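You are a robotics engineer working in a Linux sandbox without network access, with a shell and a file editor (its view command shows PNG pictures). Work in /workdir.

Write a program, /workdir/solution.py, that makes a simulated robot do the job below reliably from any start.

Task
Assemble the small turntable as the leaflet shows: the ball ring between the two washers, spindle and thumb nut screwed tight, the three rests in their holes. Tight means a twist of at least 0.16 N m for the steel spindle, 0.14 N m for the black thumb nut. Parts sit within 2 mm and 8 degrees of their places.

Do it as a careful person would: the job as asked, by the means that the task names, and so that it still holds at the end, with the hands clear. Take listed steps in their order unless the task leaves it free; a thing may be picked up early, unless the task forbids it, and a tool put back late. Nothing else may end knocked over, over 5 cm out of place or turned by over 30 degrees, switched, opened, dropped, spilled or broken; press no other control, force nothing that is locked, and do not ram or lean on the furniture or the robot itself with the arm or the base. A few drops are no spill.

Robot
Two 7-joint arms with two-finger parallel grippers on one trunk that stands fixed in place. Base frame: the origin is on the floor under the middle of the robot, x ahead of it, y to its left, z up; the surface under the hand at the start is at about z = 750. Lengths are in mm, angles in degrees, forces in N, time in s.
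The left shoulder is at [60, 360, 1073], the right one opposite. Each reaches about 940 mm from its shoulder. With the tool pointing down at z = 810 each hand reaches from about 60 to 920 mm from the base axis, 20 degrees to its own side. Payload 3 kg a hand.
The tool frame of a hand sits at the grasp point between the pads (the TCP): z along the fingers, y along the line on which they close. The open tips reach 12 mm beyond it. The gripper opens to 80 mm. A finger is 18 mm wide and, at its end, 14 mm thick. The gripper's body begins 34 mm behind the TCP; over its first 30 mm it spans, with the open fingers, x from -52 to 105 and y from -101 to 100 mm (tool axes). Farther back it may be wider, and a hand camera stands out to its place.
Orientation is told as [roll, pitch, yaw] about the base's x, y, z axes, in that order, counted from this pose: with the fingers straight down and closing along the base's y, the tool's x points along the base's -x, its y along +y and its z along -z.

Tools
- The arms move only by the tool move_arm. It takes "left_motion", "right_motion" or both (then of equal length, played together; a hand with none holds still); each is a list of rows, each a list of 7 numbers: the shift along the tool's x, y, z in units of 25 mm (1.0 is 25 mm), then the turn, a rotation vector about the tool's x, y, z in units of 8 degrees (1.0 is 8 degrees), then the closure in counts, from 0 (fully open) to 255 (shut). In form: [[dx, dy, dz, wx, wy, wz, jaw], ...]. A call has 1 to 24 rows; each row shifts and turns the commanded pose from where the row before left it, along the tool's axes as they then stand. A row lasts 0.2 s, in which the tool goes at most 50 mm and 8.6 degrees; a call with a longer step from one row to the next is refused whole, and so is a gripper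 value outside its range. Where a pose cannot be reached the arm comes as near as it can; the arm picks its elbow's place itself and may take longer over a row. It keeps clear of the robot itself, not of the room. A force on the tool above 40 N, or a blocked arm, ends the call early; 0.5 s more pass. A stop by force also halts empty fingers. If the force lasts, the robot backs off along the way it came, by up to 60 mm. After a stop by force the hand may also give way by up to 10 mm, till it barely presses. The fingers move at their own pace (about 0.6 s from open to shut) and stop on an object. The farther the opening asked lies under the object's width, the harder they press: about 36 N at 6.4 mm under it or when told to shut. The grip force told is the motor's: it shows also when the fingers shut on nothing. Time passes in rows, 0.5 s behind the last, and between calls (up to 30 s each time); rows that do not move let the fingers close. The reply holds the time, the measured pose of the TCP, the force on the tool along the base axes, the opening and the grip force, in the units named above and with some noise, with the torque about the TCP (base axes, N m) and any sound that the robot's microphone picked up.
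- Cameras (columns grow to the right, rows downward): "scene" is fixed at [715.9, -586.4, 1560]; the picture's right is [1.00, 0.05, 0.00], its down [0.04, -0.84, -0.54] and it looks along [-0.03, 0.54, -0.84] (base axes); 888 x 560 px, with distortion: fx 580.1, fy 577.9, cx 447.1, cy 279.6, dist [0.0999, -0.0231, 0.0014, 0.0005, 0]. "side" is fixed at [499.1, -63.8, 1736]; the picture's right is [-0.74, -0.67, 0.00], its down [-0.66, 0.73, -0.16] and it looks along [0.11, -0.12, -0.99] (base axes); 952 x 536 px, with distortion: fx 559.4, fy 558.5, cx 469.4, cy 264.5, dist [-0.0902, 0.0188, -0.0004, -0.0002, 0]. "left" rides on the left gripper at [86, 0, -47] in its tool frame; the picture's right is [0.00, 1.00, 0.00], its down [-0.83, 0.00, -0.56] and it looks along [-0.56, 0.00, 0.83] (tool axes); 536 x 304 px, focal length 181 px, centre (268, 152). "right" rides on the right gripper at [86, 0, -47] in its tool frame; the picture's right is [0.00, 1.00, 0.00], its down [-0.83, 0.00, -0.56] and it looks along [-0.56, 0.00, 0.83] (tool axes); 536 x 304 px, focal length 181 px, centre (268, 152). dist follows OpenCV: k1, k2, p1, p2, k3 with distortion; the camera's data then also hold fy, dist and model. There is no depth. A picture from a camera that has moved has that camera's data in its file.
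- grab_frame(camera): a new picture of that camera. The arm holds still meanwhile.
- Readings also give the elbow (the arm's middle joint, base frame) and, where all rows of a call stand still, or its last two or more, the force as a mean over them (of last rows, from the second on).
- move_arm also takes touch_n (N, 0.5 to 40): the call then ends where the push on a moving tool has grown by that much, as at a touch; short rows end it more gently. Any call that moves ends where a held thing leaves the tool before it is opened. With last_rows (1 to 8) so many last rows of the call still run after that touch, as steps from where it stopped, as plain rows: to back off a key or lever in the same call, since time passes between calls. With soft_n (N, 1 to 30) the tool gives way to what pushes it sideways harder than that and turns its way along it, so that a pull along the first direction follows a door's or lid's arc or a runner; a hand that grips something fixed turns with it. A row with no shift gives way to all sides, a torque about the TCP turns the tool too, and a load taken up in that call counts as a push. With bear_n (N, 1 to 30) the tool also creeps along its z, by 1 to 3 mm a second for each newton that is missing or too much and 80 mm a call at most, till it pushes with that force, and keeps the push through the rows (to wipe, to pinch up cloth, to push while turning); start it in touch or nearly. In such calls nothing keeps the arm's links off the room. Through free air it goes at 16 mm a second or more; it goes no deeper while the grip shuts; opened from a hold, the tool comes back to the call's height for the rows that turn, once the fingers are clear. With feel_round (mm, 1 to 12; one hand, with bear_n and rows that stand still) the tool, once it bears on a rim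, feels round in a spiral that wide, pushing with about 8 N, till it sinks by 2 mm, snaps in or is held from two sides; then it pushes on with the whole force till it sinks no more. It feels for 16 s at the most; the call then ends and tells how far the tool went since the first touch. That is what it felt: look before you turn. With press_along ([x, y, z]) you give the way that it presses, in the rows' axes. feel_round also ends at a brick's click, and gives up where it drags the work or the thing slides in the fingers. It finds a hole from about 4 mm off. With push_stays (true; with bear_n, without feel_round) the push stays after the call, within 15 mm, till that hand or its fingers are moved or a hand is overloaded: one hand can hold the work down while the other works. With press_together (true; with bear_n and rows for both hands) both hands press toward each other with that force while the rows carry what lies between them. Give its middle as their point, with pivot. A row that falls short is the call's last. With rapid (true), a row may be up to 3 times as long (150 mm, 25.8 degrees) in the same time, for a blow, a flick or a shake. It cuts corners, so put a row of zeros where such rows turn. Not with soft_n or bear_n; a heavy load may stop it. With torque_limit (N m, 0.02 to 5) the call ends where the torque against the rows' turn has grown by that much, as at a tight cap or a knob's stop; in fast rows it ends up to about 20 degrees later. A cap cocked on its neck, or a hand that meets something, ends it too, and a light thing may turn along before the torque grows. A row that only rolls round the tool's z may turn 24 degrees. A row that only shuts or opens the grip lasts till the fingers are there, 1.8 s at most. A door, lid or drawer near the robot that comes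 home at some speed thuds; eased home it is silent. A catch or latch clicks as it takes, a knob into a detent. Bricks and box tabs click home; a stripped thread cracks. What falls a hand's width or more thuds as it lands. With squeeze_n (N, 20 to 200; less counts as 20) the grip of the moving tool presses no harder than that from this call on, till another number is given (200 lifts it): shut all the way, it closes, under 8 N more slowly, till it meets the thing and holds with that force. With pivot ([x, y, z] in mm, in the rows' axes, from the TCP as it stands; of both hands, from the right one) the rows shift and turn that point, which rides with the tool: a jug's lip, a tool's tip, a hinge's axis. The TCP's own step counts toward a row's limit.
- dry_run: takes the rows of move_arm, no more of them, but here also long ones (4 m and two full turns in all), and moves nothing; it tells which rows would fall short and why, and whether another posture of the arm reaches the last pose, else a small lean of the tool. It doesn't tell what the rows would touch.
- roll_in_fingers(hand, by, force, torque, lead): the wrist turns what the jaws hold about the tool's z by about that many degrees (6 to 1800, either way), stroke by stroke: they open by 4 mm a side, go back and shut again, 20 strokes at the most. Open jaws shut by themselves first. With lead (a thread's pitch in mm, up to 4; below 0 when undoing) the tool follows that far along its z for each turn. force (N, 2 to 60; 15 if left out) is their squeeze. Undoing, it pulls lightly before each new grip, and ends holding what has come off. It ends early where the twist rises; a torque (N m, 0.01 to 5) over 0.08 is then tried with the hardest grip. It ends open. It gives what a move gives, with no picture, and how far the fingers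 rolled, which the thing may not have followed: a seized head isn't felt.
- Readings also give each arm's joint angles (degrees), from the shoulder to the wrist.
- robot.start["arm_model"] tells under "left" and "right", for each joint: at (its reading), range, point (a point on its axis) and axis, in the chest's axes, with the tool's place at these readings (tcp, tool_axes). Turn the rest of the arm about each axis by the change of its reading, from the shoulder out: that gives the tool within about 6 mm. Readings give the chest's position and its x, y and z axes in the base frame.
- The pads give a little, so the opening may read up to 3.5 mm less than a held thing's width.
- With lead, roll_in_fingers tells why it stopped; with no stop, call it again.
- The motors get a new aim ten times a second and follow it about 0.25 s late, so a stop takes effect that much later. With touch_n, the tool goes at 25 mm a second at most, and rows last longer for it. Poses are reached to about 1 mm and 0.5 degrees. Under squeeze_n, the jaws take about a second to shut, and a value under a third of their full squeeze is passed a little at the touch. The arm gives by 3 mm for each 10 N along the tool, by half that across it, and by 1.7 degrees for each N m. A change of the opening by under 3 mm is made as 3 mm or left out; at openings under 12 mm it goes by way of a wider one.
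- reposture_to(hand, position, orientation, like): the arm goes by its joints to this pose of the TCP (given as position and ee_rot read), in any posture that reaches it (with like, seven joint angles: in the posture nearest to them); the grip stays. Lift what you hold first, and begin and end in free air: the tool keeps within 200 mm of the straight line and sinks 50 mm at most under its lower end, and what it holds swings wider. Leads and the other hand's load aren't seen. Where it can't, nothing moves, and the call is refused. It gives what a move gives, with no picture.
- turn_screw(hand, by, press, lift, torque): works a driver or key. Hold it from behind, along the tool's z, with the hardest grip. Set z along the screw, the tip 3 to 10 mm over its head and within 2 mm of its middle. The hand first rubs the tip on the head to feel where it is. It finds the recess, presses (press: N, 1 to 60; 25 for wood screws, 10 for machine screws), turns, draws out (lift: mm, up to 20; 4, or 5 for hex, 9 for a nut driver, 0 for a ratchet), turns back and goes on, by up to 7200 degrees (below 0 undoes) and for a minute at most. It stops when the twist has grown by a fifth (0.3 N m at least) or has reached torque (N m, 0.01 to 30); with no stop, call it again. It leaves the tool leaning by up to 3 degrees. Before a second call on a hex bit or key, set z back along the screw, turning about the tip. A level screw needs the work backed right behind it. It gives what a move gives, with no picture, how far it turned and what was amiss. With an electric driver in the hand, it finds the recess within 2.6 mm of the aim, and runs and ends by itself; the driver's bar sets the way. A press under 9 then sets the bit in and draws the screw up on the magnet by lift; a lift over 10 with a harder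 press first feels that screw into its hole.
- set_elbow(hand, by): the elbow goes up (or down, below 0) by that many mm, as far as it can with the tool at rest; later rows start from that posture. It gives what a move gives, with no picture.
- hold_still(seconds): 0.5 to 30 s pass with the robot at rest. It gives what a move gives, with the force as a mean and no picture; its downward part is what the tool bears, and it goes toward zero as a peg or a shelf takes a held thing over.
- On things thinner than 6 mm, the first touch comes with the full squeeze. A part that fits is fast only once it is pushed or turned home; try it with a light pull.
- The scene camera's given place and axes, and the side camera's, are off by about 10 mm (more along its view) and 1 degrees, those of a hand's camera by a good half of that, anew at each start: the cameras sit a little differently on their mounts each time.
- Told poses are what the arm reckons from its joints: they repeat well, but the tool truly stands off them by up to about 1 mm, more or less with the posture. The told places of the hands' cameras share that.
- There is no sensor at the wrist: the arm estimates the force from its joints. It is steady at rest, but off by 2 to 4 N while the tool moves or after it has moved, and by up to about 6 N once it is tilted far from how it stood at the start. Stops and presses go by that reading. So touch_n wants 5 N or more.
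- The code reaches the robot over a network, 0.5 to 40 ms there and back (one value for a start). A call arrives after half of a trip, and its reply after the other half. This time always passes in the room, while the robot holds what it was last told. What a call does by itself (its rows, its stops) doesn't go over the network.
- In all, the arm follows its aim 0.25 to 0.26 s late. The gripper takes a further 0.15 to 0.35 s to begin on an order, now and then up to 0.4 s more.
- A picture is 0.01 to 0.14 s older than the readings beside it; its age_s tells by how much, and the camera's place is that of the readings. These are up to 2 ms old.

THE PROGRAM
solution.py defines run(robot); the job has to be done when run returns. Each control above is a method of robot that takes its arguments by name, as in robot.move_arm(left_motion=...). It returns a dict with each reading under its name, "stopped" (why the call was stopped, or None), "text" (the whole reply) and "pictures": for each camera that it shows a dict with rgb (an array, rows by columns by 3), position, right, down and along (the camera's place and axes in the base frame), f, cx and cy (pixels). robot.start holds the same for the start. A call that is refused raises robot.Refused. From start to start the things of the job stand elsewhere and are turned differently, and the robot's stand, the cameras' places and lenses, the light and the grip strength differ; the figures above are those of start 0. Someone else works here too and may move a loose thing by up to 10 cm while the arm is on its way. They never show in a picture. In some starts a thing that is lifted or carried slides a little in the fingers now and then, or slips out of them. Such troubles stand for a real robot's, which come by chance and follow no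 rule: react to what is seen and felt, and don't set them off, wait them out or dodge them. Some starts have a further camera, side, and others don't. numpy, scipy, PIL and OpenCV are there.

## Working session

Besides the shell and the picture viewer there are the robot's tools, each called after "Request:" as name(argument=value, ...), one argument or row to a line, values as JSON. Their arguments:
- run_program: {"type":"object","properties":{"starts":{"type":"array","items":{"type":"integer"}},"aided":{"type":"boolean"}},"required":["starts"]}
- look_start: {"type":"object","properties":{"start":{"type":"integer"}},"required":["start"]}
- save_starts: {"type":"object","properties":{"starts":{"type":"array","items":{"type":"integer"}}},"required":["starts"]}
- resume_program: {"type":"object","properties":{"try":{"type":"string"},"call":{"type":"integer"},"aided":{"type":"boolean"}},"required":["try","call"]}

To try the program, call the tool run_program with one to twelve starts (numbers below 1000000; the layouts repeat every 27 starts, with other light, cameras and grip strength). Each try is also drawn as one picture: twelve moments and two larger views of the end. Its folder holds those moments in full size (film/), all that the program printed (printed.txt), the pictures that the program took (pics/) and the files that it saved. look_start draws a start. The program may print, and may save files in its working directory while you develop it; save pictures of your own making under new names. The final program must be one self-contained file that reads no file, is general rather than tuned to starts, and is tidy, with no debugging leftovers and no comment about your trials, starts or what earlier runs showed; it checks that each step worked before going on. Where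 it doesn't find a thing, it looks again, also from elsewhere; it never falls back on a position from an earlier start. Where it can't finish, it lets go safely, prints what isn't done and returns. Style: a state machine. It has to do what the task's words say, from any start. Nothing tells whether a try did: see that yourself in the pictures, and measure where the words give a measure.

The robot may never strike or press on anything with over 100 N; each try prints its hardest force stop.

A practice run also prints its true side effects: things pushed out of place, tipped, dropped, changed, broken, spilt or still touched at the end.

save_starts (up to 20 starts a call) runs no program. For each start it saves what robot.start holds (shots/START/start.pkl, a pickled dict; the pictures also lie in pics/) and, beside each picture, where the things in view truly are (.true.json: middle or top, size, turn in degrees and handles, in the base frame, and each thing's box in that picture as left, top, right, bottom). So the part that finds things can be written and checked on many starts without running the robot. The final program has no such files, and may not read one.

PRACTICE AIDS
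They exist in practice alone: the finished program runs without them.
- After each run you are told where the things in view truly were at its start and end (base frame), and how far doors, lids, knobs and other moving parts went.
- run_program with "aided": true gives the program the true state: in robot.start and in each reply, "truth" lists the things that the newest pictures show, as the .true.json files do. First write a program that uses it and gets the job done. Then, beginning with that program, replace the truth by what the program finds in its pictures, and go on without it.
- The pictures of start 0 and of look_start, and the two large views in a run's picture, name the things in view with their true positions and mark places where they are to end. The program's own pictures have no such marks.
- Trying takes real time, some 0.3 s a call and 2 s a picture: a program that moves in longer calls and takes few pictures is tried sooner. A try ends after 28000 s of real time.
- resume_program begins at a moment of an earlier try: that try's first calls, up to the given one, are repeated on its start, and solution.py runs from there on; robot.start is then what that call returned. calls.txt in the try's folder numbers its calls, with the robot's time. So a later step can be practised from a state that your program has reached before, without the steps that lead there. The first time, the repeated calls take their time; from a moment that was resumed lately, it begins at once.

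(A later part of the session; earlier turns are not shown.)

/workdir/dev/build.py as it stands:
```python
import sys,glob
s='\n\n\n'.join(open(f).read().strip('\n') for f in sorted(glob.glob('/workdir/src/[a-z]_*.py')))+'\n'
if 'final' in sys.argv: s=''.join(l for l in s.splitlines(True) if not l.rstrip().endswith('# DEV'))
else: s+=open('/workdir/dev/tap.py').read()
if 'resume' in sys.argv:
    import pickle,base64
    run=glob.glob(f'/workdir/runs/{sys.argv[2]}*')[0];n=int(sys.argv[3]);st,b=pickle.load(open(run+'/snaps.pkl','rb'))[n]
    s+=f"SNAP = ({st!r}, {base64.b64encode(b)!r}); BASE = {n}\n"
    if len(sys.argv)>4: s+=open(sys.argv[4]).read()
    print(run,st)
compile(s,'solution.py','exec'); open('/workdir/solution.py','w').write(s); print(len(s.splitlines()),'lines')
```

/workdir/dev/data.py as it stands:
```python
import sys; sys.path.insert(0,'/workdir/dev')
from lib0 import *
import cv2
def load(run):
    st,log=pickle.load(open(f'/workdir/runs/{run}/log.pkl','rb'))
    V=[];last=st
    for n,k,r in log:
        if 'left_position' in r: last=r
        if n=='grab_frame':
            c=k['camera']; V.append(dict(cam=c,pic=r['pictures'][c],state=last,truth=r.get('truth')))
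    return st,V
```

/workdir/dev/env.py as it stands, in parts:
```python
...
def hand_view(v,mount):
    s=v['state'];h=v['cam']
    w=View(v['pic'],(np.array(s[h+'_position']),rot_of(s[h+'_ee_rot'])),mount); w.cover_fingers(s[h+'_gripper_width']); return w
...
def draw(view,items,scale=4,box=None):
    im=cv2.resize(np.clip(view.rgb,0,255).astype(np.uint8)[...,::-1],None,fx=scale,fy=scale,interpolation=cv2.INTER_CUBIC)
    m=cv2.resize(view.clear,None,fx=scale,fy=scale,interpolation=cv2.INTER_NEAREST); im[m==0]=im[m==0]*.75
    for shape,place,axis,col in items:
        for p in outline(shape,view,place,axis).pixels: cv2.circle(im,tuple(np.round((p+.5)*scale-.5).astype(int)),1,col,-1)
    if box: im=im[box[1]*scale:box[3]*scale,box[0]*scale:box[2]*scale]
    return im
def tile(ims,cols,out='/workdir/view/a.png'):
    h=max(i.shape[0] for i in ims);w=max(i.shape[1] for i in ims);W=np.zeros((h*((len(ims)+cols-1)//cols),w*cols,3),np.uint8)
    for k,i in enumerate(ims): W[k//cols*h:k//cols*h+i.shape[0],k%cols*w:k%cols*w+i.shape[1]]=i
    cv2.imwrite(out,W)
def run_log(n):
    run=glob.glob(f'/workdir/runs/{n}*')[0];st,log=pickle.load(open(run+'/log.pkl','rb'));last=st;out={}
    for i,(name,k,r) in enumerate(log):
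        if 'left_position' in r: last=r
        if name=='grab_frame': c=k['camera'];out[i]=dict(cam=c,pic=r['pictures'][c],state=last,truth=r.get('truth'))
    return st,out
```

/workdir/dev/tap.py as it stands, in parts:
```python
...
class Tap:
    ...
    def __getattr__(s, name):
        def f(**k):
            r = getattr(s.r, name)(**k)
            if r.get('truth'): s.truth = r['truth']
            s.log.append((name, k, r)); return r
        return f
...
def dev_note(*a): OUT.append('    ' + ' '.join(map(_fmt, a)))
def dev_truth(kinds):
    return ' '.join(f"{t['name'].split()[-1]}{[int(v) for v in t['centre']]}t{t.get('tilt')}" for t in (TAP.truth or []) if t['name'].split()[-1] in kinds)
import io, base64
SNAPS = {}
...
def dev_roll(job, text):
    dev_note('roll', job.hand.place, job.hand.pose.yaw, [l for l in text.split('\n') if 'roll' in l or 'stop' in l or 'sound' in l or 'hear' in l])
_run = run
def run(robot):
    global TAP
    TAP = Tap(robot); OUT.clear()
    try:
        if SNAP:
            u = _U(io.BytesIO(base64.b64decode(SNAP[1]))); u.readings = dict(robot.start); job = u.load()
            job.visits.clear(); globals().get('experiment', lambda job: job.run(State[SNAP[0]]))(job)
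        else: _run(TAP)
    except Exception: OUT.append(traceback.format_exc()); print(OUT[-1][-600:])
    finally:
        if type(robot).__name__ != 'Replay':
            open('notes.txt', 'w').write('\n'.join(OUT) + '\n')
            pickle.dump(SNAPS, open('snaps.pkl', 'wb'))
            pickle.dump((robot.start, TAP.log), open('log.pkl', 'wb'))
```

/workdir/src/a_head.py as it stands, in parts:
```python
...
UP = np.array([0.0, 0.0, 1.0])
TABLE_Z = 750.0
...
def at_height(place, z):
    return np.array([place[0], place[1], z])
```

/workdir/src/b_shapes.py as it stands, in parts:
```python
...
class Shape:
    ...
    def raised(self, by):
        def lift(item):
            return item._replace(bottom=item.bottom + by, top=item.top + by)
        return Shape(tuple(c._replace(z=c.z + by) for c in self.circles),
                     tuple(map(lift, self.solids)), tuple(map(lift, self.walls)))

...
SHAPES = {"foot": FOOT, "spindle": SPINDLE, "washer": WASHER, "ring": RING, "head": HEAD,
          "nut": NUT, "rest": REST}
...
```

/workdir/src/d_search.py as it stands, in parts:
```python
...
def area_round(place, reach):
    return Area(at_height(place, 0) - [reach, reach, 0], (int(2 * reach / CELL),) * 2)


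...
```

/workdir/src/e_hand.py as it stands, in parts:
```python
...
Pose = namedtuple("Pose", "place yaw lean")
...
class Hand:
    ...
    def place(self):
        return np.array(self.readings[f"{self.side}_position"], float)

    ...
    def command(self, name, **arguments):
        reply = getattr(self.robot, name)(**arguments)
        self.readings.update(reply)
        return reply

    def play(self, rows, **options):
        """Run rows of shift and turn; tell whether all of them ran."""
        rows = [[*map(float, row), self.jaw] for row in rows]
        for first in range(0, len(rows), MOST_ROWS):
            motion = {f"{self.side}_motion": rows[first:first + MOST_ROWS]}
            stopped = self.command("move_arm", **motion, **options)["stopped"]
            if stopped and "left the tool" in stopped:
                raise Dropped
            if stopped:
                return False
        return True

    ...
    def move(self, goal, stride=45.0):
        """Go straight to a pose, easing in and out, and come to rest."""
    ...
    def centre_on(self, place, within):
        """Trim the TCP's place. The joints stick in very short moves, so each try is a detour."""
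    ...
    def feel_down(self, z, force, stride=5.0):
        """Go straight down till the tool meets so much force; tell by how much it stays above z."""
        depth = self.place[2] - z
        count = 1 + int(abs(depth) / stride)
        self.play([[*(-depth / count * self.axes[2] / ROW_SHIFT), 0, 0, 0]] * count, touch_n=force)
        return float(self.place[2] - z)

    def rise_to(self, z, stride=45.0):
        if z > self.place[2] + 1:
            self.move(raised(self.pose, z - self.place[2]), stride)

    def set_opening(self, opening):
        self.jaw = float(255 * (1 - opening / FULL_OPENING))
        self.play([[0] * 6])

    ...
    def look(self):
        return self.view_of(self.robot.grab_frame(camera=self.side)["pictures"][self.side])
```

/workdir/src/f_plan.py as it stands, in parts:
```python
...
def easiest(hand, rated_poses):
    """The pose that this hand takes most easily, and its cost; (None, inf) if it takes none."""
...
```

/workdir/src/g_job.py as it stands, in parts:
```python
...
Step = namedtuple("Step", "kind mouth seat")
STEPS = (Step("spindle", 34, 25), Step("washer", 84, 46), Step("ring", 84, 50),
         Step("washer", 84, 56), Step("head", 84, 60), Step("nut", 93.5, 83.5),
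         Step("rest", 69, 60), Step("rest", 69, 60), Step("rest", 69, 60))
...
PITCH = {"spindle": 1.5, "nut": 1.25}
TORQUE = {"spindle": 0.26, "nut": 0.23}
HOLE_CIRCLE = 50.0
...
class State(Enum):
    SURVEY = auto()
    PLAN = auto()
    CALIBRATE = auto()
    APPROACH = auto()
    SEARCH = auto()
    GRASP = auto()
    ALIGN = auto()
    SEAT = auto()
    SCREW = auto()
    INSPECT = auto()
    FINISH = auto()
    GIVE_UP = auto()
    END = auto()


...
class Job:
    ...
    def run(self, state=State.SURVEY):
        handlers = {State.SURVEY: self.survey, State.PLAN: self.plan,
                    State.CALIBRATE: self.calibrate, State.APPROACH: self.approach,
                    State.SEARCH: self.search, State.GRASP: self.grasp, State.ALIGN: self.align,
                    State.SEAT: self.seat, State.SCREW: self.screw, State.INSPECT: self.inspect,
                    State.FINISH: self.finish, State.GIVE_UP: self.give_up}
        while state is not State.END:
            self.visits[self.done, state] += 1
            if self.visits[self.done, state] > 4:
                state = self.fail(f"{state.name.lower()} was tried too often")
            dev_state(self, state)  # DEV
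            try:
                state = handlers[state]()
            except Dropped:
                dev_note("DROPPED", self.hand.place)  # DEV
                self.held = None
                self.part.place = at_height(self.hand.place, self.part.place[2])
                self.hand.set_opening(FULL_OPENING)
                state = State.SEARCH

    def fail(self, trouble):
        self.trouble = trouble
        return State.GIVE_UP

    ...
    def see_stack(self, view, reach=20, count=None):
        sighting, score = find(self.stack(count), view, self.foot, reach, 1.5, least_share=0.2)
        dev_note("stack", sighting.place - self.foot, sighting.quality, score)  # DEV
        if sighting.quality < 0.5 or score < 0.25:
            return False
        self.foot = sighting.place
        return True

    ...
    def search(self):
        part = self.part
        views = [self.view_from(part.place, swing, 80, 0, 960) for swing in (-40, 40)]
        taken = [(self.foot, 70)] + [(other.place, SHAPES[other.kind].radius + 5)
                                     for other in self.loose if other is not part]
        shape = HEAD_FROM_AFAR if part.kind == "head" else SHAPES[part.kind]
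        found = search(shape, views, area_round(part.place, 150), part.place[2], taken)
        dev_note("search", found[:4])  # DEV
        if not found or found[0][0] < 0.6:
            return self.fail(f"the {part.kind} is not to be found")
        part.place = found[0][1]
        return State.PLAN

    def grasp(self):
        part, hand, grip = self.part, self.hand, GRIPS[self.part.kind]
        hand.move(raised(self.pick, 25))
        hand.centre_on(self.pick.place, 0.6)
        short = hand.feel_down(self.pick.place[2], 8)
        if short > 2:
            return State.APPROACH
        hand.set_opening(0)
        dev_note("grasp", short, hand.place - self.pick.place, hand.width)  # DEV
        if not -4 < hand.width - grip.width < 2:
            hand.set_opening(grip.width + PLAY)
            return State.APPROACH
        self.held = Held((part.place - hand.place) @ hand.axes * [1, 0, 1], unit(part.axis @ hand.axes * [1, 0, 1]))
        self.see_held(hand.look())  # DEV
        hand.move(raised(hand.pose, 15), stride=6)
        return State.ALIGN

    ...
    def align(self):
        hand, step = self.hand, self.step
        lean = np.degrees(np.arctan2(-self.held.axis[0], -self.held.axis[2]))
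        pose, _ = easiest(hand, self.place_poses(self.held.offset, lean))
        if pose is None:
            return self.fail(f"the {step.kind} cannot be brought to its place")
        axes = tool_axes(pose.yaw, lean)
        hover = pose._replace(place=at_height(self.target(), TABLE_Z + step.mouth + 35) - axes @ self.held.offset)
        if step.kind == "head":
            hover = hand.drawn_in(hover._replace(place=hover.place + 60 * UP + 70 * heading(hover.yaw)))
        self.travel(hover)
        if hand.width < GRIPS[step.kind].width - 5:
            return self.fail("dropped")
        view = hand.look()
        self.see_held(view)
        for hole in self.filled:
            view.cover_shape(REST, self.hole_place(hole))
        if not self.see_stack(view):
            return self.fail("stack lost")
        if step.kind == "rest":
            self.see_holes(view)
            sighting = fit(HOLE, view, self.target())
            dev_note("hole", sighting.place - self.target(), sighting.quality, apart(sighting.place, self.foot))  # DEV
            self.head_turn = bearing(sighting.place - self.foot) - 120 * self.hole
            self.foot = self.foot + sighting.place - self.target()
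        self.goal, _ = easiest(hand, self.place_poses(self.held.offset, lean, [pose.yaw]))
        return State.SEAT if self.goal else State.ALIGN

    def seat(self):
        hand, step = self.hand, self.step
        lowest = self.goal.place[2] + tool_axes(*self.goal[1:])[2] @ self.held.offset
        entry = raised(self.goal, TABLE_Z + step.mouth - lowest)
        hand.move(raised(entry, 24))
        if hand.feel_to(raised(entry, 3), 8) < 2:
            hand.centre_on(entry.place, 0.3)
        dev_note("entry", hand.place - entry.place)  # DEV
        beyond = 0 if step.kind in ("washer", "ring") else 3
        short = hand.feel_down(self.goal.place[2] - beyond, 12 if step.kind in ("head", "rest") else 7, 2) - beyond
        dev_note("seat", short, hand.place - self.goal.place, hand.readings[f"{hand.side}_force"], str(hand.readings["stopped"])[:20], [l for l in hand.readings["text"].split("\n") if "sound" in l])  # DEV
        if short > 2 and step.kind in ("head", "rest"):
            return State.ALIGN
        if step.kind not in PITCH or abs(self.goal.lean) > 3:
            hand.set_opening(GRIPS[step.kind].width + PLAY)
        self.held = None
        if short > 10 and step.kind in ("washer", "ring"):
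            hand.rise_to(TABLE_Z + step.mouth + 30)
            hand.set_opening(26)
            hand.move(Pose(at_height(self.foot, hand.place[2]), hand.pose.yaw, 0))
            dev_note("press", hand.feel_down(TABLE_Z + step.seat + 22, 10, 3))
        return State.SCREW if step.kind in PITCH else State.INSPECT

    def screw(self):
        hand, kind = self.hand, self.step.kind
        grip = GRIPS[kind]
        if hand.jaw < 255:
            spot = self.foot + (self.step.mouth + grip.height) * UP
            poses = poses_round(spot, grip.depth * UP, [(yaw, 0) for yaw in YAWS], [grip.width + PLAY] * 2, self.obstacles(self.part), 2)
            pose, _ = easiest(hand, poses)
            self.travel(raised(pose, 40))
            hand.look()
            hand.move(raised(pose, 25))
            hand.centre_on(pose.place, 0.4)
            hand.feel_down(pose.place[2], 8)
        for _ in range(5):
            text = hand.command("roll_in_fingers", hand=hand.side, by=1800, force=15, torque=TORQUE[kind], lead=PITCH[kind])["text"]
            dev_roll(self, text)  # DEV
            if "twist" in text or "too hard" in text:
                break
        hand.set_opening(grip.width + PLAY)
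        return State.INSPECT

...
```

```bash
cd /workdir && python - <<'EOF'
import re
s=open('src/g_job.py').read()
s=s.replace('Step("nut", 93.5, 83.5)','Step("nut", 93.5, 84.3)')
s=s.replace('TORQUE = {"spindle": 0.26, "nut": 0.23}','TORQUE = {"spindle": 0.30, "nut": 0.27}')
s=s.replace('    SCREW = auto()\n','    SCREW = auto()\n    PRESS = auto()\n')
s=s.replace('State.FINISH: self.finish,','State.PRESS: self.press, State.FINISH: self.finish,')
a=s.index('        if short > 10 and step.kind in ("washer", "ring"):'); b=s.index('    def screw(self):')
s=s[:a]+'''        if step.kind in ("washer", "ring"):
            return State.PRESS
        return State.SCREW if step.kind in PITCH else State.INSPECT

    def press(self):
        hand, step = self.hand, self.step
        top = self.foot + (step.seat + SHAPES[step.kind].height + 12) * UP
        pose, _ = easiest(hand, [(Pose(top, hand.pose.yaw + side, 0), 0) for side in (-90, 90)])
        hand.rise_to(TABLE_Z + 112, 20)
        hand.move(raised(pose, TABLE_Z + 112 - top[2]))
        hand.set_opening(24)
        hand.centre_on(top, 0.6)
        short = hand.feel_down(top[2] - 2.5, 9, 4) - 2.5
        dev_note("press", short, hand.width, hand.place - top, str(hand.readings["stopped"])[:20])  # DEV
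        hand.move(raised(hand.pose, 3))
        hand.set_opening(40)
        return State.INSPECT

'''+s[b:]
s=s.replace('''        for _ in range(5):
            text = hand.command("roll_in_fingers", hand=hand.side, by=1800, force=15, torque=TORQUE[kind], lead=PITCH[kind])["text"]
            dev_roll(self, text)  # DEV
            if "twist" in text or "too hard" in text:
                break
''','''        stops = 0
        for _ in range(7):
            text = hand.command("roll_in_fingers", hand=hand.side, by=1800, force=15, torque=TORQUE[kind], lead=PITCH[kind])["text"]
            dev_roll(self, text)  # DEV
            stops += "twist" in text or "too hard" in text
            if stops == 2:
                break
''')
s=s.replace('''            return self.fail("dropped")''','''            raise Dropped''')
s=s.replace('''        found = search(shape, views, area_round(part.place, 150), part.place[2], taken)
''','''        found = search(shape, views, area_round(part.place, 150), part.place[2], taken)
        dev_note("truth", dev_truth([part.kind]))  # DEV
''')
s=s.replace('''dev_note("DROPPED", self.hand.place)''','''dev_note("DROPPED", self.hand.place, str(self.hand.readings["stopped"]), [l for l in self.hand.readings["text"].split("\\n") if "sound" in l or "hear" in l])''')
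open('src/g_job.py','w').write(s)
t=open('dev/tap.py').read()
t=t.replace("            if r.get('truth'): s.truth = r['truth']\n","            if r.get('truth'): s.truth = r['truth']; dev_moves(s.truth)\n            for l in r['text'].split('\\n'):\n                if l.startswith(('sound', 'hear')): dev_note('SOUND', l)\n")
t=t.replace("import io, base64","""LAST = {}
def dev_moves(truth):
    for t in truth:
        k = t['name'].split()[-1]
        if k in ('foot', 'holder', 'leaflet', 'head', 'nut'):
            c = np.array(t['centre'])
            if k in LAST and np.linalg.norm(LAST[k][0] - c) > 6 and abs(LAST[k][0][2] - c[2]) < 2 and c[2] < 770 + 200 * (k == 'leaflet'): dev_note('MOVED', k, LAST[k], c, t['yaw'])
            LAST[k] = (c, t['yaw'])
import io, base64""")
t=t.replace("""    dev_note('roll', job.hand.place, job.hand.pose.yaw, [l for l in text.split('\\n') if 'roll' in l or 'stop' in l or 'sound' in l or 'hear' in l])""","""    if TAP.truth and 'stopped' in text: job.hand.look()
    dev_note('roll', job.hand.place, job.hand.pose.yaw, [l for l in text.split('\\n') if 'roll' in l or 'stop' in l], [(t['name'].split()[-1], t['yaw']) for t in TAP.truth or [] if t['name'].split()[-1] in ('foot', job.step.kind) and 'stopped' in text])""")
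t=t.replace("TAP = Tap(robot); OUT.clear()","TAP = Tap(robot); OUT.clear(); LAST.clear(); SNAPS.clear(); dev_moves(TAP.truth or [])")
open('dev/tap.py','w').write(t)
s=open('src/g_job.py').read()
s=s.replace('hand.place - self.pick.place, hand.width)  # DEV','hand.place - self.pick.place, hand.width, hand.readings[f"{hand.side}_gripper_force"])  # DEV')
open('src/g_job.py','w').write(s)
EOF
python dev/build.py; grep -rh "too hard" runs/*/printed.txt runs/*/notes.txt | cut -c1-250 | head -3
```

```text
1239 lines
clock: 241.7 | right_position: [652.1, -88.9, 821.5] | right_ee_rot: [0.1, 0.5, 57.8] | right_force: [0.0, -1.1, 0.1] | right_mean force: [-0.09, -1.24, 0.18] | right_moment: [0.15, -0.09, -0.04] | right_gripper_width: 31.8 | right_gripper_force: 0.2
```

Request:
run_program(
  starts=[5,6,7,8,9,10],
  aided=true,
)

```text
start 5: the program ran to its end; ended at 781 s after 275 calls; force stops 0; side effects: none; picture: runs/022_start5/film.png
truly, at the start (base frame, mm): iron turntable foot middle [567.0, -22.0, 767.0], turned 138.0 degrees; steel washer middle [681.0, -111.0, 776.0], turned -61.0 degrees; brass ball ring middle [801.0, -46.0, 777.0], turned -61.0 degrees; steel washer middle [741.0, -78.0, 776.0], turned -61.0 degrees; turntable head middle [515.0, 215.0, 761.0], turned 117.0 degrees; red pot rest middle [785.0, -138.0, 777.0], turned -61.0 degrees; red pot rest middle [745.0, -160.0, 777.0], turned -61.0 degrees; red pot rest middle [705.0, -183.0, 777.0], turned -61.0 degrees; steel spindle middle [845.0, -106.0, 791.0], turned 119.0 degrees; black thumb nut middle [407.0, 91.0, 755.0], turned 115.0 degrees; small turntable leaflet middle [803.0, 306.0, 883.0], turned -37.0 degrees; parts holder middle [759.0, -112.0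, 763.0], turned -61.0 degrees
truly, at the end (base frame, mm): iron turntable foot middle [563.0, -23.0, 767.0], turned 128.0 degrees; steel washer middle [563.0, -23.0, 808.0], turned -77.0 degrees; brass ball ring middle [563.0, -23.0, 803.0], turned -62.0 degrees; steel washer middle [563.0, -23.0, 798.0], turned -46.0 degrees; turntable head middle [563.0, -23.0, 821.0], turned 105.0 degrees; red pot rest middle [576.0, 25.0, 830.0], turned -30.0 degrees; red pot rest middle [598.0, -59.0, 830.0], turned -90.0 degrees; red pot rest middle [514.0, -36.0, 830.0], turned -47.0 degrees; steel spindle middle [563.0, -23.0, 809.0], turned -123.0 degrees; black thumb nut middle [563.0, -23.0, 840.0], turned 100.0 degrees; small turntable leaflet middle [803.0, 306.0, 883.0], turned -37.0 degrees
The turntable is assembled.

start 6: the program ran to its end; ended at 895 s after 282 calls; force stops 0; side effects: none; picture: runs/022_start6/film.png
truly, at the start (base frame, mm): iron turntable foot middle [567.0, -35.0, 767.0], turned -48.0 degrees; steel washer middle [724.0, -140.0, 776.0], turned -21.0 degrees; brass ball ring middle [772.0, -12.0, 777.0], turned -21.0 degrees; steel washer middle [748.0, -76.0, 776.0], turned -21.0 degrees; turntable head middle [534.0, 232.0, 761.0], turned 180.0 degrees; red pot rest middle [821.0, -93.0, 777.0], turned -21.0 degrees; red pot rest middle [805.0, -136.0, 777.0], turned -21.0 degrees; red pot rest middle [788.0, -179.0, 777.0], turned -21.0 degrees; steel spindle middle [845.0, -29.0, 791.0], turned 159.0 degrees; black thumb nut middle [455.0, 25.0, 755.0], turned 132.0 degrees; small turntable leaflet middle [904.0, 229.0, 883.0], turned -36.0 degrees; parts holder middle [784.0, -89.0, 763.0], turned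 -21.0 degrees
truly, at the end (base frame, mm): iron turntable foot middle [568.0, -37.0, 767.0], turned -60.0 degrees; steel washer middle [568.0, -37.0, 808.0], turned -7.0 degrees; brass ball ring middle [568.0, -37.0, 803.0], turned -18.0 degrees; steel washer middle [567.0, -37.0, 798.0], turned -21.0 degrees; turntable head middle [567.0, -37.0, 821.0], turned 164.0 degrees; red pot rest middle [616.0, -24.0, 830.0], turned -21.0 degrees; red pot rest middle [532.0, -1.0, 830.0], turned -66.0 degrees; red pot rest middle [554.0, -85.0, 830.0], turned 10.0 degrees; steel spindle middle [568.0, -37.0, 809.0], turned -116.0 degrees; black thumb nut middle [568.0, -37.0, 840.0], turned -166.0 degrees
The turntable is assembled.

start 7: the program ran to its end; ended at 776 s after 265 calls; force stops 0; side effects: none; picture: runs/022_start7/film.png
truly, at the start (base frame, mm): iron turntable foot middle [701.0, -11.0, 767.0], turned 32.0 degrees; steel washer middle [752.0, -240.0, 776.0], turned -23.0 degrees; brass ball ring middle [806.0, -115.0, 777.0], turned -23.0 degrees; steel washer middle [779.0, -178.0, 776.0], turned -23.0 degrees; turntable head middle [561.0, -129.0, 761.0], turned -52.0 degrees; red pot rest middle [851.0, -197.0, 777.0], turned -23.0 degrees; red pot rest middle [833.0, -240.0, 777.0], turned -23.0 degrees; red pot rest middle [815.0, -282.0, 777.0], turned -23.0 degrees; steel spindle middle [878.0, -135.0, 791.0], turned 157.0 degrees; black thumb nut middle [460.0, -28.0, 755.0], turned -55.0 degrees; small turntable leaflet middle [788.0, 193.0, 883.0], turned -49.0 degrees
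truly, at the end (base frame, mm): iron turntable foot middle [698.0, -15.0, 767.0], turned 18.0 degrees; steel washer middle [698.0, -15.0, 808.0], turned -8.0 degrees; brass ball ring middle [698.0, -15.0, 803.0], turned -8.0 degrees; steel washer middle [698.0, -14.0, 798.0], turned -8.0 degrees; turntable head middle [698.0, -15.0, 821.0], turned -53.0 degrees; red pot rest middle [737.0, 15.0, 830.0], turned -24.0 degrees; red pot rest middle [704.0, -65.0, 830.0], turned 22.0 degrees; red pot rest middle [652.0, 4.0, 830.0], turned -22.0 degrees; steel spindle middle [698.0, -15.0, 809.0], turned -102.0 degrees; black thumb nut middle [698.0, -15.0, 840.0], turned -54.0 degrees; door lever middle [715.0, 731.0, 1021.0], turned to -0.0 degrees (shut 0.0, open 40.0)
truly, parts that move: door lever turns from 0 (shut) to 40 (open) degrees: -0 at the start, -0 to -0 on the way, -0 at the end
The turntable is assembled.

start 8: the program ran to its end; ended at 503 s after 146 calls; force stops 0; side effects: bw head is still touched; picture: runs/022_start8/film.png
truly, at the start (base frame, mm): iron turntable foot middle [687.0, 108.0, 767.0], turned 60.0 degrees; steel washer middle [687.0, -72.0, 776.0], turned -44.0 degrees; brass ball ring middle [782.0, 25.0, 777.0], turned -44.0 degrees; steel washer middle [734.0, -23.0, 776.0], turned -44.0 degrees; turntable head middle [517.0, 221.0, 761.0], turned -34.0 degrees; red pot rest middle [794.0, -68.0, 777.0], turned -44.0 degrees; red pot rest middle [762.0, -101.0, 777.0], turned -44.0 degrees; red pot rest middle [730.0, -134.0, 777.0], turned -44.0 degrees; steel spindle middle [842.0, -20.0, 791.0], turned 136.0 degrees; black thumb nut middle [498.0, 4.0, 755.0], turned 165.0 degrees; parts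 holder middle [762.0, -50.0, 763.0], turned -44.0 degrees
truly, at the end (base frame, mm): iron turntable foot middle [677.0, 103.0, 767.0], turned 36.0 degrees; steel washer middle [677.0, 103.0, 808.0], turned -14.0 degrees; brass ball ring middle [677.0, 103.0, 803.0], turned -90.0 degrees; steel washer middle [677.0, 103.0, 798.0], turned -30.0 degrees; turntable head middle [684.0, 119.0, 939.0], turned -31.0 degrees; red pot rest middle [794.0, -68.0, 777.0], turned -44.0 degrees; red pot rest middle [762.0, -101.0, 777.0], turned -44.0 degrees; red pot rest middle [730.0, -134.0, 777.0], turned -44.0 degrees; steel spindle middle [677.0, 103.0, 809.0], turned -135.0 degrees; black thumb nut middle [498.0, 4.0, 755.0], turned 165.0 degrees; small turntable leaflet middle [862.0, 213.0, 883.0], turned -43.0 degrees; parts holder middle [762.0, -50.0, 763.0], turned -44.0 degrees
Not finished: stack lost. Still to fit: head, nut, rest, rest, rest

start 9: the program ran to its end; ended at 440 s after 146 calls; force stops 0; side effects: bw head is still touched; picture: runs/022_start9/film.png
truly, at the start (base frame, mm): iron turntable foot middle [677.0, 127.0, 767.0], turned -144.0 degrees; steel washer middle [666.0, -106.0, 776.0], turned -47.0 degrees; brass ball ring middle [765.0, -13.0, 777.0], turned -47.0 degrees; steel washer middle [716.0, -60.0, 776.0], turned -47.0 degrees; turntable head middle [482.0, 202.0, 761.0], turned -138.0 degrees; red pot rest middle [773.0, -107.0, 777.0], turned -47.0 degrees; red pot rest middle [740.0, -138.0, 777.0], turned -47.0 degrees; red pot rest middle [706.0, -170.0, 777.0], turned -47.0 degrees; steel spindle middle [823.0, -61.0, 791.0], turned 133.0 degrees; black thumb nut middle [586.0,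 -30.0, 755.0], turned -82.0 degrees; parts holder middle [742.0, -87.0, 763.0], turned -47.0 degrees; small turntable leaflet middle [818.0, 321.0, 883.0], turned -56.0 degrees
truly, at the end (base frame, mm): iron turntable foot middle [668.0, 118.0, 767.0], turned -164.0 degrees; steel washer middle [669.0, 119.0, 808.0], turned -17.0 degrees; brass ball ring middle [669.0, 119.0, 803.0], turned -31.0 degrees; steel washer middle [669.0, 119.0, 798.0], turned -31.0 degrees; turntable head middle [671.0, 129.0, 940.0], turned -150.0 degrees; red pot rest middle [773.0, -107.0, 777.0], turned -47.0 degrees; red pot rest middle [740.0, -138.0, 777.0], turned -47.0 degrees; red pot rest middle [706.0, -170.0, 777.0], turned -47.0 degrees; steel spindle middle [668.0, 118.0, 809.0], turned -105.0 degrees; black thumb nut middle [586.0, -30.0, 755.0], turned -82.0 degrees; small turntable leaflet middle [818.0, 321.0, 883.0], turned -56.0 degrees; parts holder middle [742.0, -87.0, 763.0], turned -47.0 degrees
Not finished: stack lost. Still to fit: head, nut, rest, rest, rest

start 10: the program ran to its end; ended at 843 s after 246 calls; force stops 0; side effects: none; picture: runs/022_start10/film.png
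truly, at the start (base frame, mm): iron turntable foot middle [642.0, 36.0, 767.0], turned -44.0 degrees; steel washer middle [644.0, -202.0, 776.0], turned -35.0 degrees; brass ball ring middle [722.0, -91.0, 777.0], turned -35.0 degrees; steel washer middle [683.0, -146.0, 776.0], turned -35.0 degrees; turntable head middle [434.0, 124.0, 761.0], turned -52.0 degrees; red pot rest middle [749.0, -181.0, 777.0], turned -35.0 degrees; red pot rest middle [723.0, -218.0, 777.0], turned -35.0 degrees; red pot rest middle [696.0, -256.0, 777.0], turned -35.0 degrees; steel spindle middle [789.0, -125.0, 791.0], turned 145.0 degrees; black thumb nut middle [571.0, -111.0, 755.0], turned -28.0 degrees; parts holder middle [714.0, -168.0, 763.0], turned -35.0 degrees; small turntable leaflet middle [912.0, 154.0, 883.0], turned -30.0 degrees
truly, at the end (base frame, mm): iron turntable foot middle [643.0, 34.0, 767.0], turned -59.0 degrees; steel washer middle [643.0, 34.0, 808.0], turned -19.0 degrees; brass ball ring middle [643.0, 34.0, 803.0], turned -21.0 degrees; steel washer middle [643.0, 34.0, 798.0], turned -21.0 degrees; turntable head middle [643.0, 33.0, 821.0], turned -81.0 degrees; red pot rest middle [692.0, 42.0, 830.0], turned -20.0 degrees; red pot rest middle [611.0, 72.0, 830.0], turned -66.0 degrees; red pot rest middle [698.0, -241.0, 774.0], turned 19.0 degrees; steel spindle middle [643.0, 34.0, 809.0], turned -118.0 degrees; black thumb nut middle [643.0, 34.0, 840.0], turned -12.0 degrees; parts holder middle [714.0, -168.0, 763.0], turned -35.0 degrees
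Not finished: the rest is not to be found. Still to fit: rest
```

```bash
cd /workdir; for s in 5 6 7 8 9 10; do echo "== $s"; grep -h "roll\|MOVED\|SOUND\|DROPPED\|truth\|search\|mount\|Error" runs/022_start$s/notes.txt | grep -v "rolled: [0-9.]*) ()" | sed 's/the twist at the wrist //; s/fingers rolled//' | cut -c1-210; grep -h "^    grasp" runs/022_start$s/notes.txt | head -1;  grep -h "^    press" runs/022_start$s/notes.txt | cut -d' ' -f6 | tr '\n' ' '; echo; grep -h "^    seat" runs/022_start$s/notes.txt | cut -d' ' -f6 | tr '\n' ' '; echo;  grep -h "^    held" runs/022_start$s/notes.txt | cut -d' ' -f6 | tr '\n' ' '; echo; done
```

```text
== 5
    mount [-5.04  2.31 -3.29 -0.02 -0.3  -0.27] [567.1  -23.56 750.  ] 0.96
    roll [566.9 -22.4 819.7] 73.60 (: 184.0 stopped: rose to the torque asked for) ((foot 135.00) (spindle -117.00))
    roll [564.1 -23.5 822.8] 41.00 (: 211.0 stopped: rose to the torque asked for) ((foot 129.00) (spindle -122.00))
    roll [563.9 -23.4 851.5] 79.91 (: 229.0 stopped: rose to the torque asked for) ((foot 128.00) (nut 97.00))
    roll [563.8 -24.3 852.2] 72.41 (: 184.0 stopped: rose to the torque asked for) ((foot 128.00) (nut 100.00))
    grasp -0.40 [-0.29  0.03 -0.5 ] 19.50 41.10
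0.30 1.00 0.30 
-0.40 0.30 -0.70 -0.40 0.10 -1.20 -0.90 -0.30 -0.90 
-0.10 -0.09 -0.29 -0.35 -0.42 -0.39 -0.14 -0.19 -0.54 -0.57 -0.44 -0.45 -0.32 -0.37 -0.23 -0.20 -0.55 -0.57 
== 6
    mount [ 1.74  3.7  -3.56 -0.37 -0.01  0.14] [566.78 -35.87 750.  ] 0.94
    roll [565.7 -35.4 823.8] -13.50 (: 271.0 stopped: rose to the torque asked for) ((foot -54.00) (spindle -109.00))
    roll [567.  -36.5 825.9] -17.50 (: 183.0 stopped: rose to the torque asked for) ((foot -60.00) (spindle -116.00))
    roll [567.8 -36.8 855.9] 78.10 (: 235.0 stopped: rose to the torque asked for) ((foot -60.00) (nut -165.00))
    roll [569.5 -37.5 856. ] -17.40 (: 405.0 stopped: rose to the torque asked for) ((foot -60.00) (nut -166.00))
    grasp -1.00 [ 0.39 -0.15 -1.  ] 19.80 33.40
0.40 1.20 0.20 
0.10 -0.30 0.60 16.90 0.20 -1.10 -0.90 -0.70 -0.80 
-0.08 -0.09 0.09 0.12 0.10 -0.01 0.20 -1.16 -0.42 -0.45 -0.02 -0.05 -0.12 -0.11 0.30 0.33 0.12 0.17 
== 7
    mount [-3.13 -0.94  7.09  0.62  0.11 -0.27] [701.17 -10.97 750.  ] 0.98
    roll [700.4 -11.4 819.3] 51.90 (: 210.0 stopped: rose to the torque asked for) ((foot 28.00) (spindle -93.00))
    roll [701.4  -7.3 825.6] 61.80 (: 457.0 stopped: rose to the torque asked for) ((foot 18.00) (spindle -102.00))
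    MOVED nut ([460. -28. 755.] -55.00) [513.  10. 755.] -55.00
    MOVED nut ([513.  10. 755.] -55.00) [530.  22. 755.] -54.00
    truth nut[530, 22, 755]t0
    search ((2.22 [527.17  22.03 750.  ]) (2.22 [530.17  22.03 750.  ]) (0.09 [ 347.17 -100.97  750.  ]) (0.06 [ 317.17 -127.97  750.  ]))
    roll [697.9 -14.8 850.6] 77.60 (: 235.0 stopped: rose to the torque asked for) ((foot 18.00) (nut -54.00))
    roll [698.  -14.6 850.6] 74.80 (: 1.0 stopped: rose to the torque asked for) ((foot 18.00) (nut -54.00))
    grasp -0.10 [-0.18 -0.26 -0.  ] 19.70 25.00
0.80 1.50 0.60 
-0.30 -0.10 -0.10 -0.10 0.40 -1.30 -0.60 -0.20 -1.00 
0.28 0.31 0.33 0.30 0.32 0.43 0.43 0.47 0.11 0.12 0.31 0.27 0.35 0.36 0.06 0.06 0.36 0.35 
== 8
    mount [ 1.04  2.29 -9.49 -0.03 -0.39  0.05] [685.77 109.08 750.  ] 0.97
    roll [685.  107.9 817.8] 77.10 (: 210.0 stopped: rose to the torque asked for) ((foot 58.00) (spindle -113.00))
    roll [677.7 102.5 828.2] 142.10 (: 448.0 stopped: rose to the torque asked for) ((foot 36.00) (spindle -135.00))
    grasp -0.70 [ 0.09  0.13 -0.4 ] 19.50 34.20
-0.30 0.70 -0.40 
-0.30 0.40 -0.50 0.30 
-0.02 0.07 0.42 0.48 -0.19 -0.18 0.19 0.16 -0.07 -0.28 
== 9
    mount [-4.54  0.95 11.98 -0.28  0.24  0.33] [676.52 126.95 750.  ] 1.00
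    roll [674.3 125.2 816.9] 81.60 (: 209.0 stopped: rose to the torque asked for) ((foot -146.00) (spindle -87.00))
    MOVED foot ([674. 125. 767.] -146.00) [668. 118. 767.] -164.00
    roll [671.3 118.  825. ] -7.50 (: 642.0 stopped: rose to the torque asked for) ((foot -164.00) (spindle -105.00))
    grasp 0.40 [ 0.08 -0.27  0.5 ] 19.80 31.70
0.40 1.60 0.40 
-0.20 -0.30 0.60 -0.80 
0.01 -0.01 0.32 0.26 0.05 -0.12 0.63 -0.69 -0.25 -0.60 
== 10
    mount [-2.11  1.44  9.87  0.21  0.16 -0.09] [641.91  35.36 750.  ] 0.98
    roll [641.2  34.1 820.2] 17.90 (: 246.0 stopped: rose to the torque asked for) ((foot -46.00) (spindle -106.00))
    roll [642.7  33.2 830.1] -21.60 (: 296.0 stopped: rose to the torque asked for) ((foot -58.00) (spindle -118.00))
    roll [643.5  33.2 852.5] 21.70 (: 672.0 stopped: rose to the torque asked for) ((foot -58.00) (nut -11.00))
    roll [643.3  32.9 852.6] 86.80 (: 114.0 stopped: rose to the torque asked for) ((foot -59.00) (nut -12.00))
    DROPPED [ 696.2 -257.2  892.1] stopped in row 4 (right hand): the held thing left the tool; the commanded pose is now the measured one ()
    truth rest[692, 42, 830]t0 rest[611, 72, 830]t0 rest[698, -241, 774]t90
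    search ((0.18 [ 681.2 -224.2  757. ]) (0.10 [ 687.2 -269.2  757. ]) (0.08 [ 684.2 -242.2  757. ]) (0.05 [ 702.2 -125.2  757. ]))
    grasp -0.40 [ 0.04  0.11 -0.4 ] 19.80 29.30
0.30 1.40 0.60 
-0.10 -0.20 -1.00 0.60 0.20 -1.20 -0.60 -0.40 
0.03 0.18 0.32 0.34 0.33 0.43 0.50 0.49 0.41 0.31 0.34 0.35 0.24 0.26 0.26 0.26 0.59 
```

```bash
cd /workdir && cat > dev/x_twist.py <<'EOF'
def experiment(job):
    h = job.hand; kind = job.step.kind
    def tr():
        h.look()
        return ' '.join(f"{t['name'].split()[-1]}:{t.get('yaw')} {t['centre']}" for t in (TAP.truth or []) if t['name'].split()[-1] in (kind,'foot','spindle'))
    def sweep(sgn,n,step,**o):
        for i in range(n):
            ms=[]
            for j in range(4):
                h.play([[0,0,0,0,0,sgn*step/8]]+[[0]*6]*1,**o); ms.append(h.readings[h.side+'_moment'][2])
            dev_note(sgn,i,np.array(ms),f'{np.mean(ms):.3f}',h.pose.yaw,h.place[2],h.readings[h.side+'_force'][2],tr() if h.jaw==255 else '')
    h.set_opening(36)
    h.move(Pose(at_height(h.place,817),h.pose.yaw,0))
    v=h.look(); job.see_stack(v,count=1); h.centre_on(job.foot,.4)
    sweep(1,1,2); sweep(-1,1,2)
    h.set_opening(0)
    dev_note('shut', h.pose.yaw, h.readings[h.side+'_gripper_force'],tr())
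    sweep(-1,5,1.5); sweep(1,7,1.5); dev_note('bear'); sweep(1,3,1.5,bear_n=8)
EOF
N=$(grep "spindle INSPECT" runs/022_start8/notes.txt | cut -d' ' -f1 | tr -d '#'); python dev/build.py resume 022_start8 $N dev/x_twist.py; echo $N
```

```text
/workdir/runs/022_start8 INSPECT
1258 lines
45
```

Request:
resume_program(
  try="022_start8",
  call=45,
  aided=true,
)

```text
start 8: the program ran to its end; ended at 415 s after 91 calls; force stops 0; side effects: bw spindle is still touched; picture: runs/023_start8/film.png
truly, at the start (base frame, mm): iron turntable foot middle [687.0, 108.0, 767.0], turned 60.0 degrees; steel washer middle [687.0, -72.0, 776.0], turned -44.0 degrees; brass ball ring middle [782.0, 25.0, 777.0], turned -44.0 degrees; steel washer middle [734.0, -23.0, 776.0], turned -44.0 degrees; turntable head middle [517.0, 221.0, 761.0], turned -34.0 degrees; red pot rest middle [794.0, -68.0, 777.0], turned -44.0 degrees; red pot rest middle [762.0, -101.0, 777.0], turned -44.0 degrees; red pot rest middle [730.0, -134.0, 777.0], turned -44.0 degrees; steel spindle middle [842.0, -20.0, 791.0], turned 136.0 degrees; black thumb nut middle [498.0, 4.0, 755.0], turned 165.0 degrees; parts holder middle [762.0, -50.0, 763.0], turned -44.0 degrees
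truly, at the end (base frame, mm): iron turntable foot middle [677.0, 103.0, 767.0], turned 36.0 degrees; steel washer middle [687.0, -72.0, 776.0], turned -44.0 degrees; brass ball ring middle [782.0, 25.0, 777.0], turned -44.0 degrees; steel washer middle [734.0, -23.0, 776.0], turned -44.0 degrees; turntable head middle [517.0, 221.0, 761.0], turned -34.0 degrees; red pot rest middle [794.0, -68.0, 777.0], turned -44.0 degrees; red pot rest middle [762.0, -101.0, 777.0], turned -44.0 degrees; red pot rest middle [730.0, -134.0, 777.0], turned -44.0 degrees; steel spindle middle [677.0, 103.0, 809.0], turned -136.0 degrees; black thumb nut middle [498.0, 4.0, 755.0], turned 165.0 degrees; parts holder middle [762.0, -50.0, 763.0], turned -44.0 degrees; small turntable leaflet middle [862.0, 213.0, 883.0], turned -43.0 degrees
```

```bash
cd /workdir && cut -c1-220 runs/023_start8/notes.txt
```

```text
    stack [-9.3  -4.87  0.  ] 1.00 0.64
    1 0 [0.07 0.05 0.06 0.08] 0.065 134.50 816.50 0.30 
    -1 0 [0.07 0.09 0.05 0.01] 0.055 141.90 816.70 0.10 
    shut 142.50 34.20 foot:36.0 [677.0, 103.0, 767.0] spindle:-135.0 [677.0, 103.0, 809.0]
    -1 0 [-0.17 -0.12 -0.29 -0.3 ] -0.220 147.60 816.90 0.60 foot:36.0 [677.0, 103.0, 767.0] spindle:-134.0 [677.0, 103.0, 809.0]
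    -1 1 [-0.33 -0.3  -0.36 -0.34] -0.333 153.70 816.90 1.90 foot:36.0 [677.0, 103.0, 767.0] spindle:-128.0 [677.0, 103.0, 809.0]
    -1 2 [-0.29 -0.29 -0.22 -0.28] -0.270 159.80 816.90 1.70 foot:36.0 [677.0, 103.0, 767.0] spindle:-122.0 [677.0, 103.0, 809.0]
    -1 3 [-0.25 -0.25 -0.16 -0.14] -0.200 165.90 816.90 1.10 foot:36.0 [677.0, 103.0, 767.0] spindle:-116.0 [677.0, 103.0, 809.0]
    -1 4 [-0.16 -0.17 -0.09 -0.08] -0.125 172.00 817.00 0.50 foot:36.0 [677.0, 103.0, 767.0] spindle:-110.0 [677.0, 103.0, 809.0]
    1 0 [0.03 0.1  0.16 0.14] 0.108 166.30 817.00 1.30 foot:36.0 [677.0, 103.0, 767.0] spindle:-115.0 [677.0, 103.0, 809.0]
    1 1 [0.12 0.15 0.15 0.21] 0.158 160.50 816.90 0.80 foot:36.0 [677.0, 103.0, 767.0] spindle:-121.0 [677.0, 103.0, 809.0]
    1 2 [0.18 0.19 0.14 0.13] 0.160 154.80 816.90 -0.70 foot:36.0 [677.0, 103.0, 767.0] spindle:-126.0 [677.0, 103.0, 809.0]
    1 3 [0.11 0.18 0.13 0.26] 0.170 148.60 816.90 0.50 foot:36.0 [677.0, 103.0, 767.0] spindle:-132.0 [677.0, 103.0, 809.0]
    1 4 [0.31 0.31 0.4  0.39] 0.353 143.10 816.90 0.60 foot:36.0 [677.0, 103.0, 767.0] spindle:-135.0 [677.0, 103.0, 809.0]
    1 5 [0.47 0.4  0.33 0.26] 0.365 136.80 816.90 0.80 foot:36.0 [677.0, 103.0, 767.0] spindle:-135.0 [677.0, 103.0, 809.0]
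    1 6 [0.23 0.23 0.21 0.17] 0.210 130.80 816.90 0.00 foot:36.0 [677.0, 103.0, 767.0] spindle:-135.0 [677.0, 103.0, 809.0]
    bear
    1 0 [0.15 0.06 0.06 0.13] 0.100 124.50 816.80 7.40 foot:36.0 [677.0, 103.0, 767.0] spindle:-135.0 [677.0, 103.0, 809.0]
    1 1 [0.15 0.37 0.32 0.33] 0.293 118.90 816.60 7.40 foot:36.0 [677.0, 103.0, 767.0] spindle:-136.0 [677.0, 103.0, 809.0]
    1 2 [0.26 0.23 0.18 0.26] 0.232 112.90 816.40 7.50 foot:36.0 [677.0, 103.0, 767.0] spindle:-136.0 [677.0, 103.0, 809.0]
```

```bash
cd /workdir && grep -h "plan left\|mount" runs/022_start*/notes.txt | cut -c1-150; grep -h "stack" runs/022_start8/notes.txt | tail -2; cat dev/truth.py; python - <<'EOF'
exec(open('/workdir/dev/env.py').read())
st,v=run_log('022_start10');ks=sorted(v)[-2:]
m=np.array([-2.11,1.44,9.87,0.21,0.16,-0.09])
print([t for t in v[ks[-1]]['truth'] if 'rest' in t['name'] or 'leaf' in t['name'] or 'holder' in t['name']])
tile([draw(hand_view(v[k],m),[],3,(130,40,400,260)) for k in ks],2)
EOF
```

```text
    mount [-2.11  1.44  9.87  0.21  0.16 -0.09] [641.91  35.36 750.  ] 0.98
    mount [-5.04  2.31 -3.29 -0.02 -0.3  -0.27] [567.1  -23.56 750.  ] 0.96
    mount [ 1.74  3.7  -3.56 -0.37 -0.01  0.14] [566.78 -35.87 750.  ] 0.94
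    mount [-3.13 -0.94  7.09  0.62  0.11 -0.27] [701.17 -10.97 750.  ] 0.98
    mount [ 1.04  2.29 -9.49 -0.03 -0.39  0.05] [685.77 109.08 750.  ] 0.97
    mount [-4.54  0.95 11.98 -0.28  0.24  0.33] [676.52 126.95 750.  ] 1.00
    stack [-0.25  0.24 -0.  ] 1.00 0.75
    stack [-9.  0.  0.] 0.00 0.08
import json,numpy as np
def truth(s):
    th={}
    for c in ['scene','side','left','right']:
        try: t=json.load(open(f'/workdir/shots/{s}/pics/000_{c}.true.json'))
        except: continue
        for x in t['things']: th[(x['name'],tuple(x['centre']))]=x
    o={}
    for (n,c),x in sorted(th.items()): o.setdefault(n.split()[-1],[]).append(np.r_[c,x['yaw']])
    return o
_truth=truth
def truth(s):
    o=_truth(s)
    if 'holder' not in o:
        sp=o['spindle'][0];y=np.radians(o['rest'][0][3]);c,n=np.cos(y),np.sin(y)
        o['holder']=[np.array([sp[0]-(36*c-78*n),sp[1]-(36*n+78*c),763,o['rest'][0][3]])]
    return o
[{'name': 'red pot rest', 'centre': [692.0, 42.0, 830.0], 'size': [16.0, 16.0, 40.0], 'yaw': -20.0, 'tilt': 0, 'foot_top_z': [810.0, 850.0]}, {'name': 'red pot rest', 'centre': [611.0, 72.0, 830.0], 'size': [16.0, 16.0, 40.0], 'yaw': -66.0, 'tilt': 0, 'foot_top_z': [810.0, 850.0]}, {'name': 'red pot rest', 'centre': [698.0, -241.0, 774.0], 'size': [16.0, 16.0, 40.0], 'yaw': 19.0, 'tilt': 90, 'foot_top_z': [763.0, 785.0]}, {'name': 'parts holder', 'centre': [714.0, -168.0, 763.0], 'size': [136.0, 216.0, 27.0], 'yaw': -35.0, 'tilt': 0, 'foot_top_z': [750.0, 777.0]}]
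```

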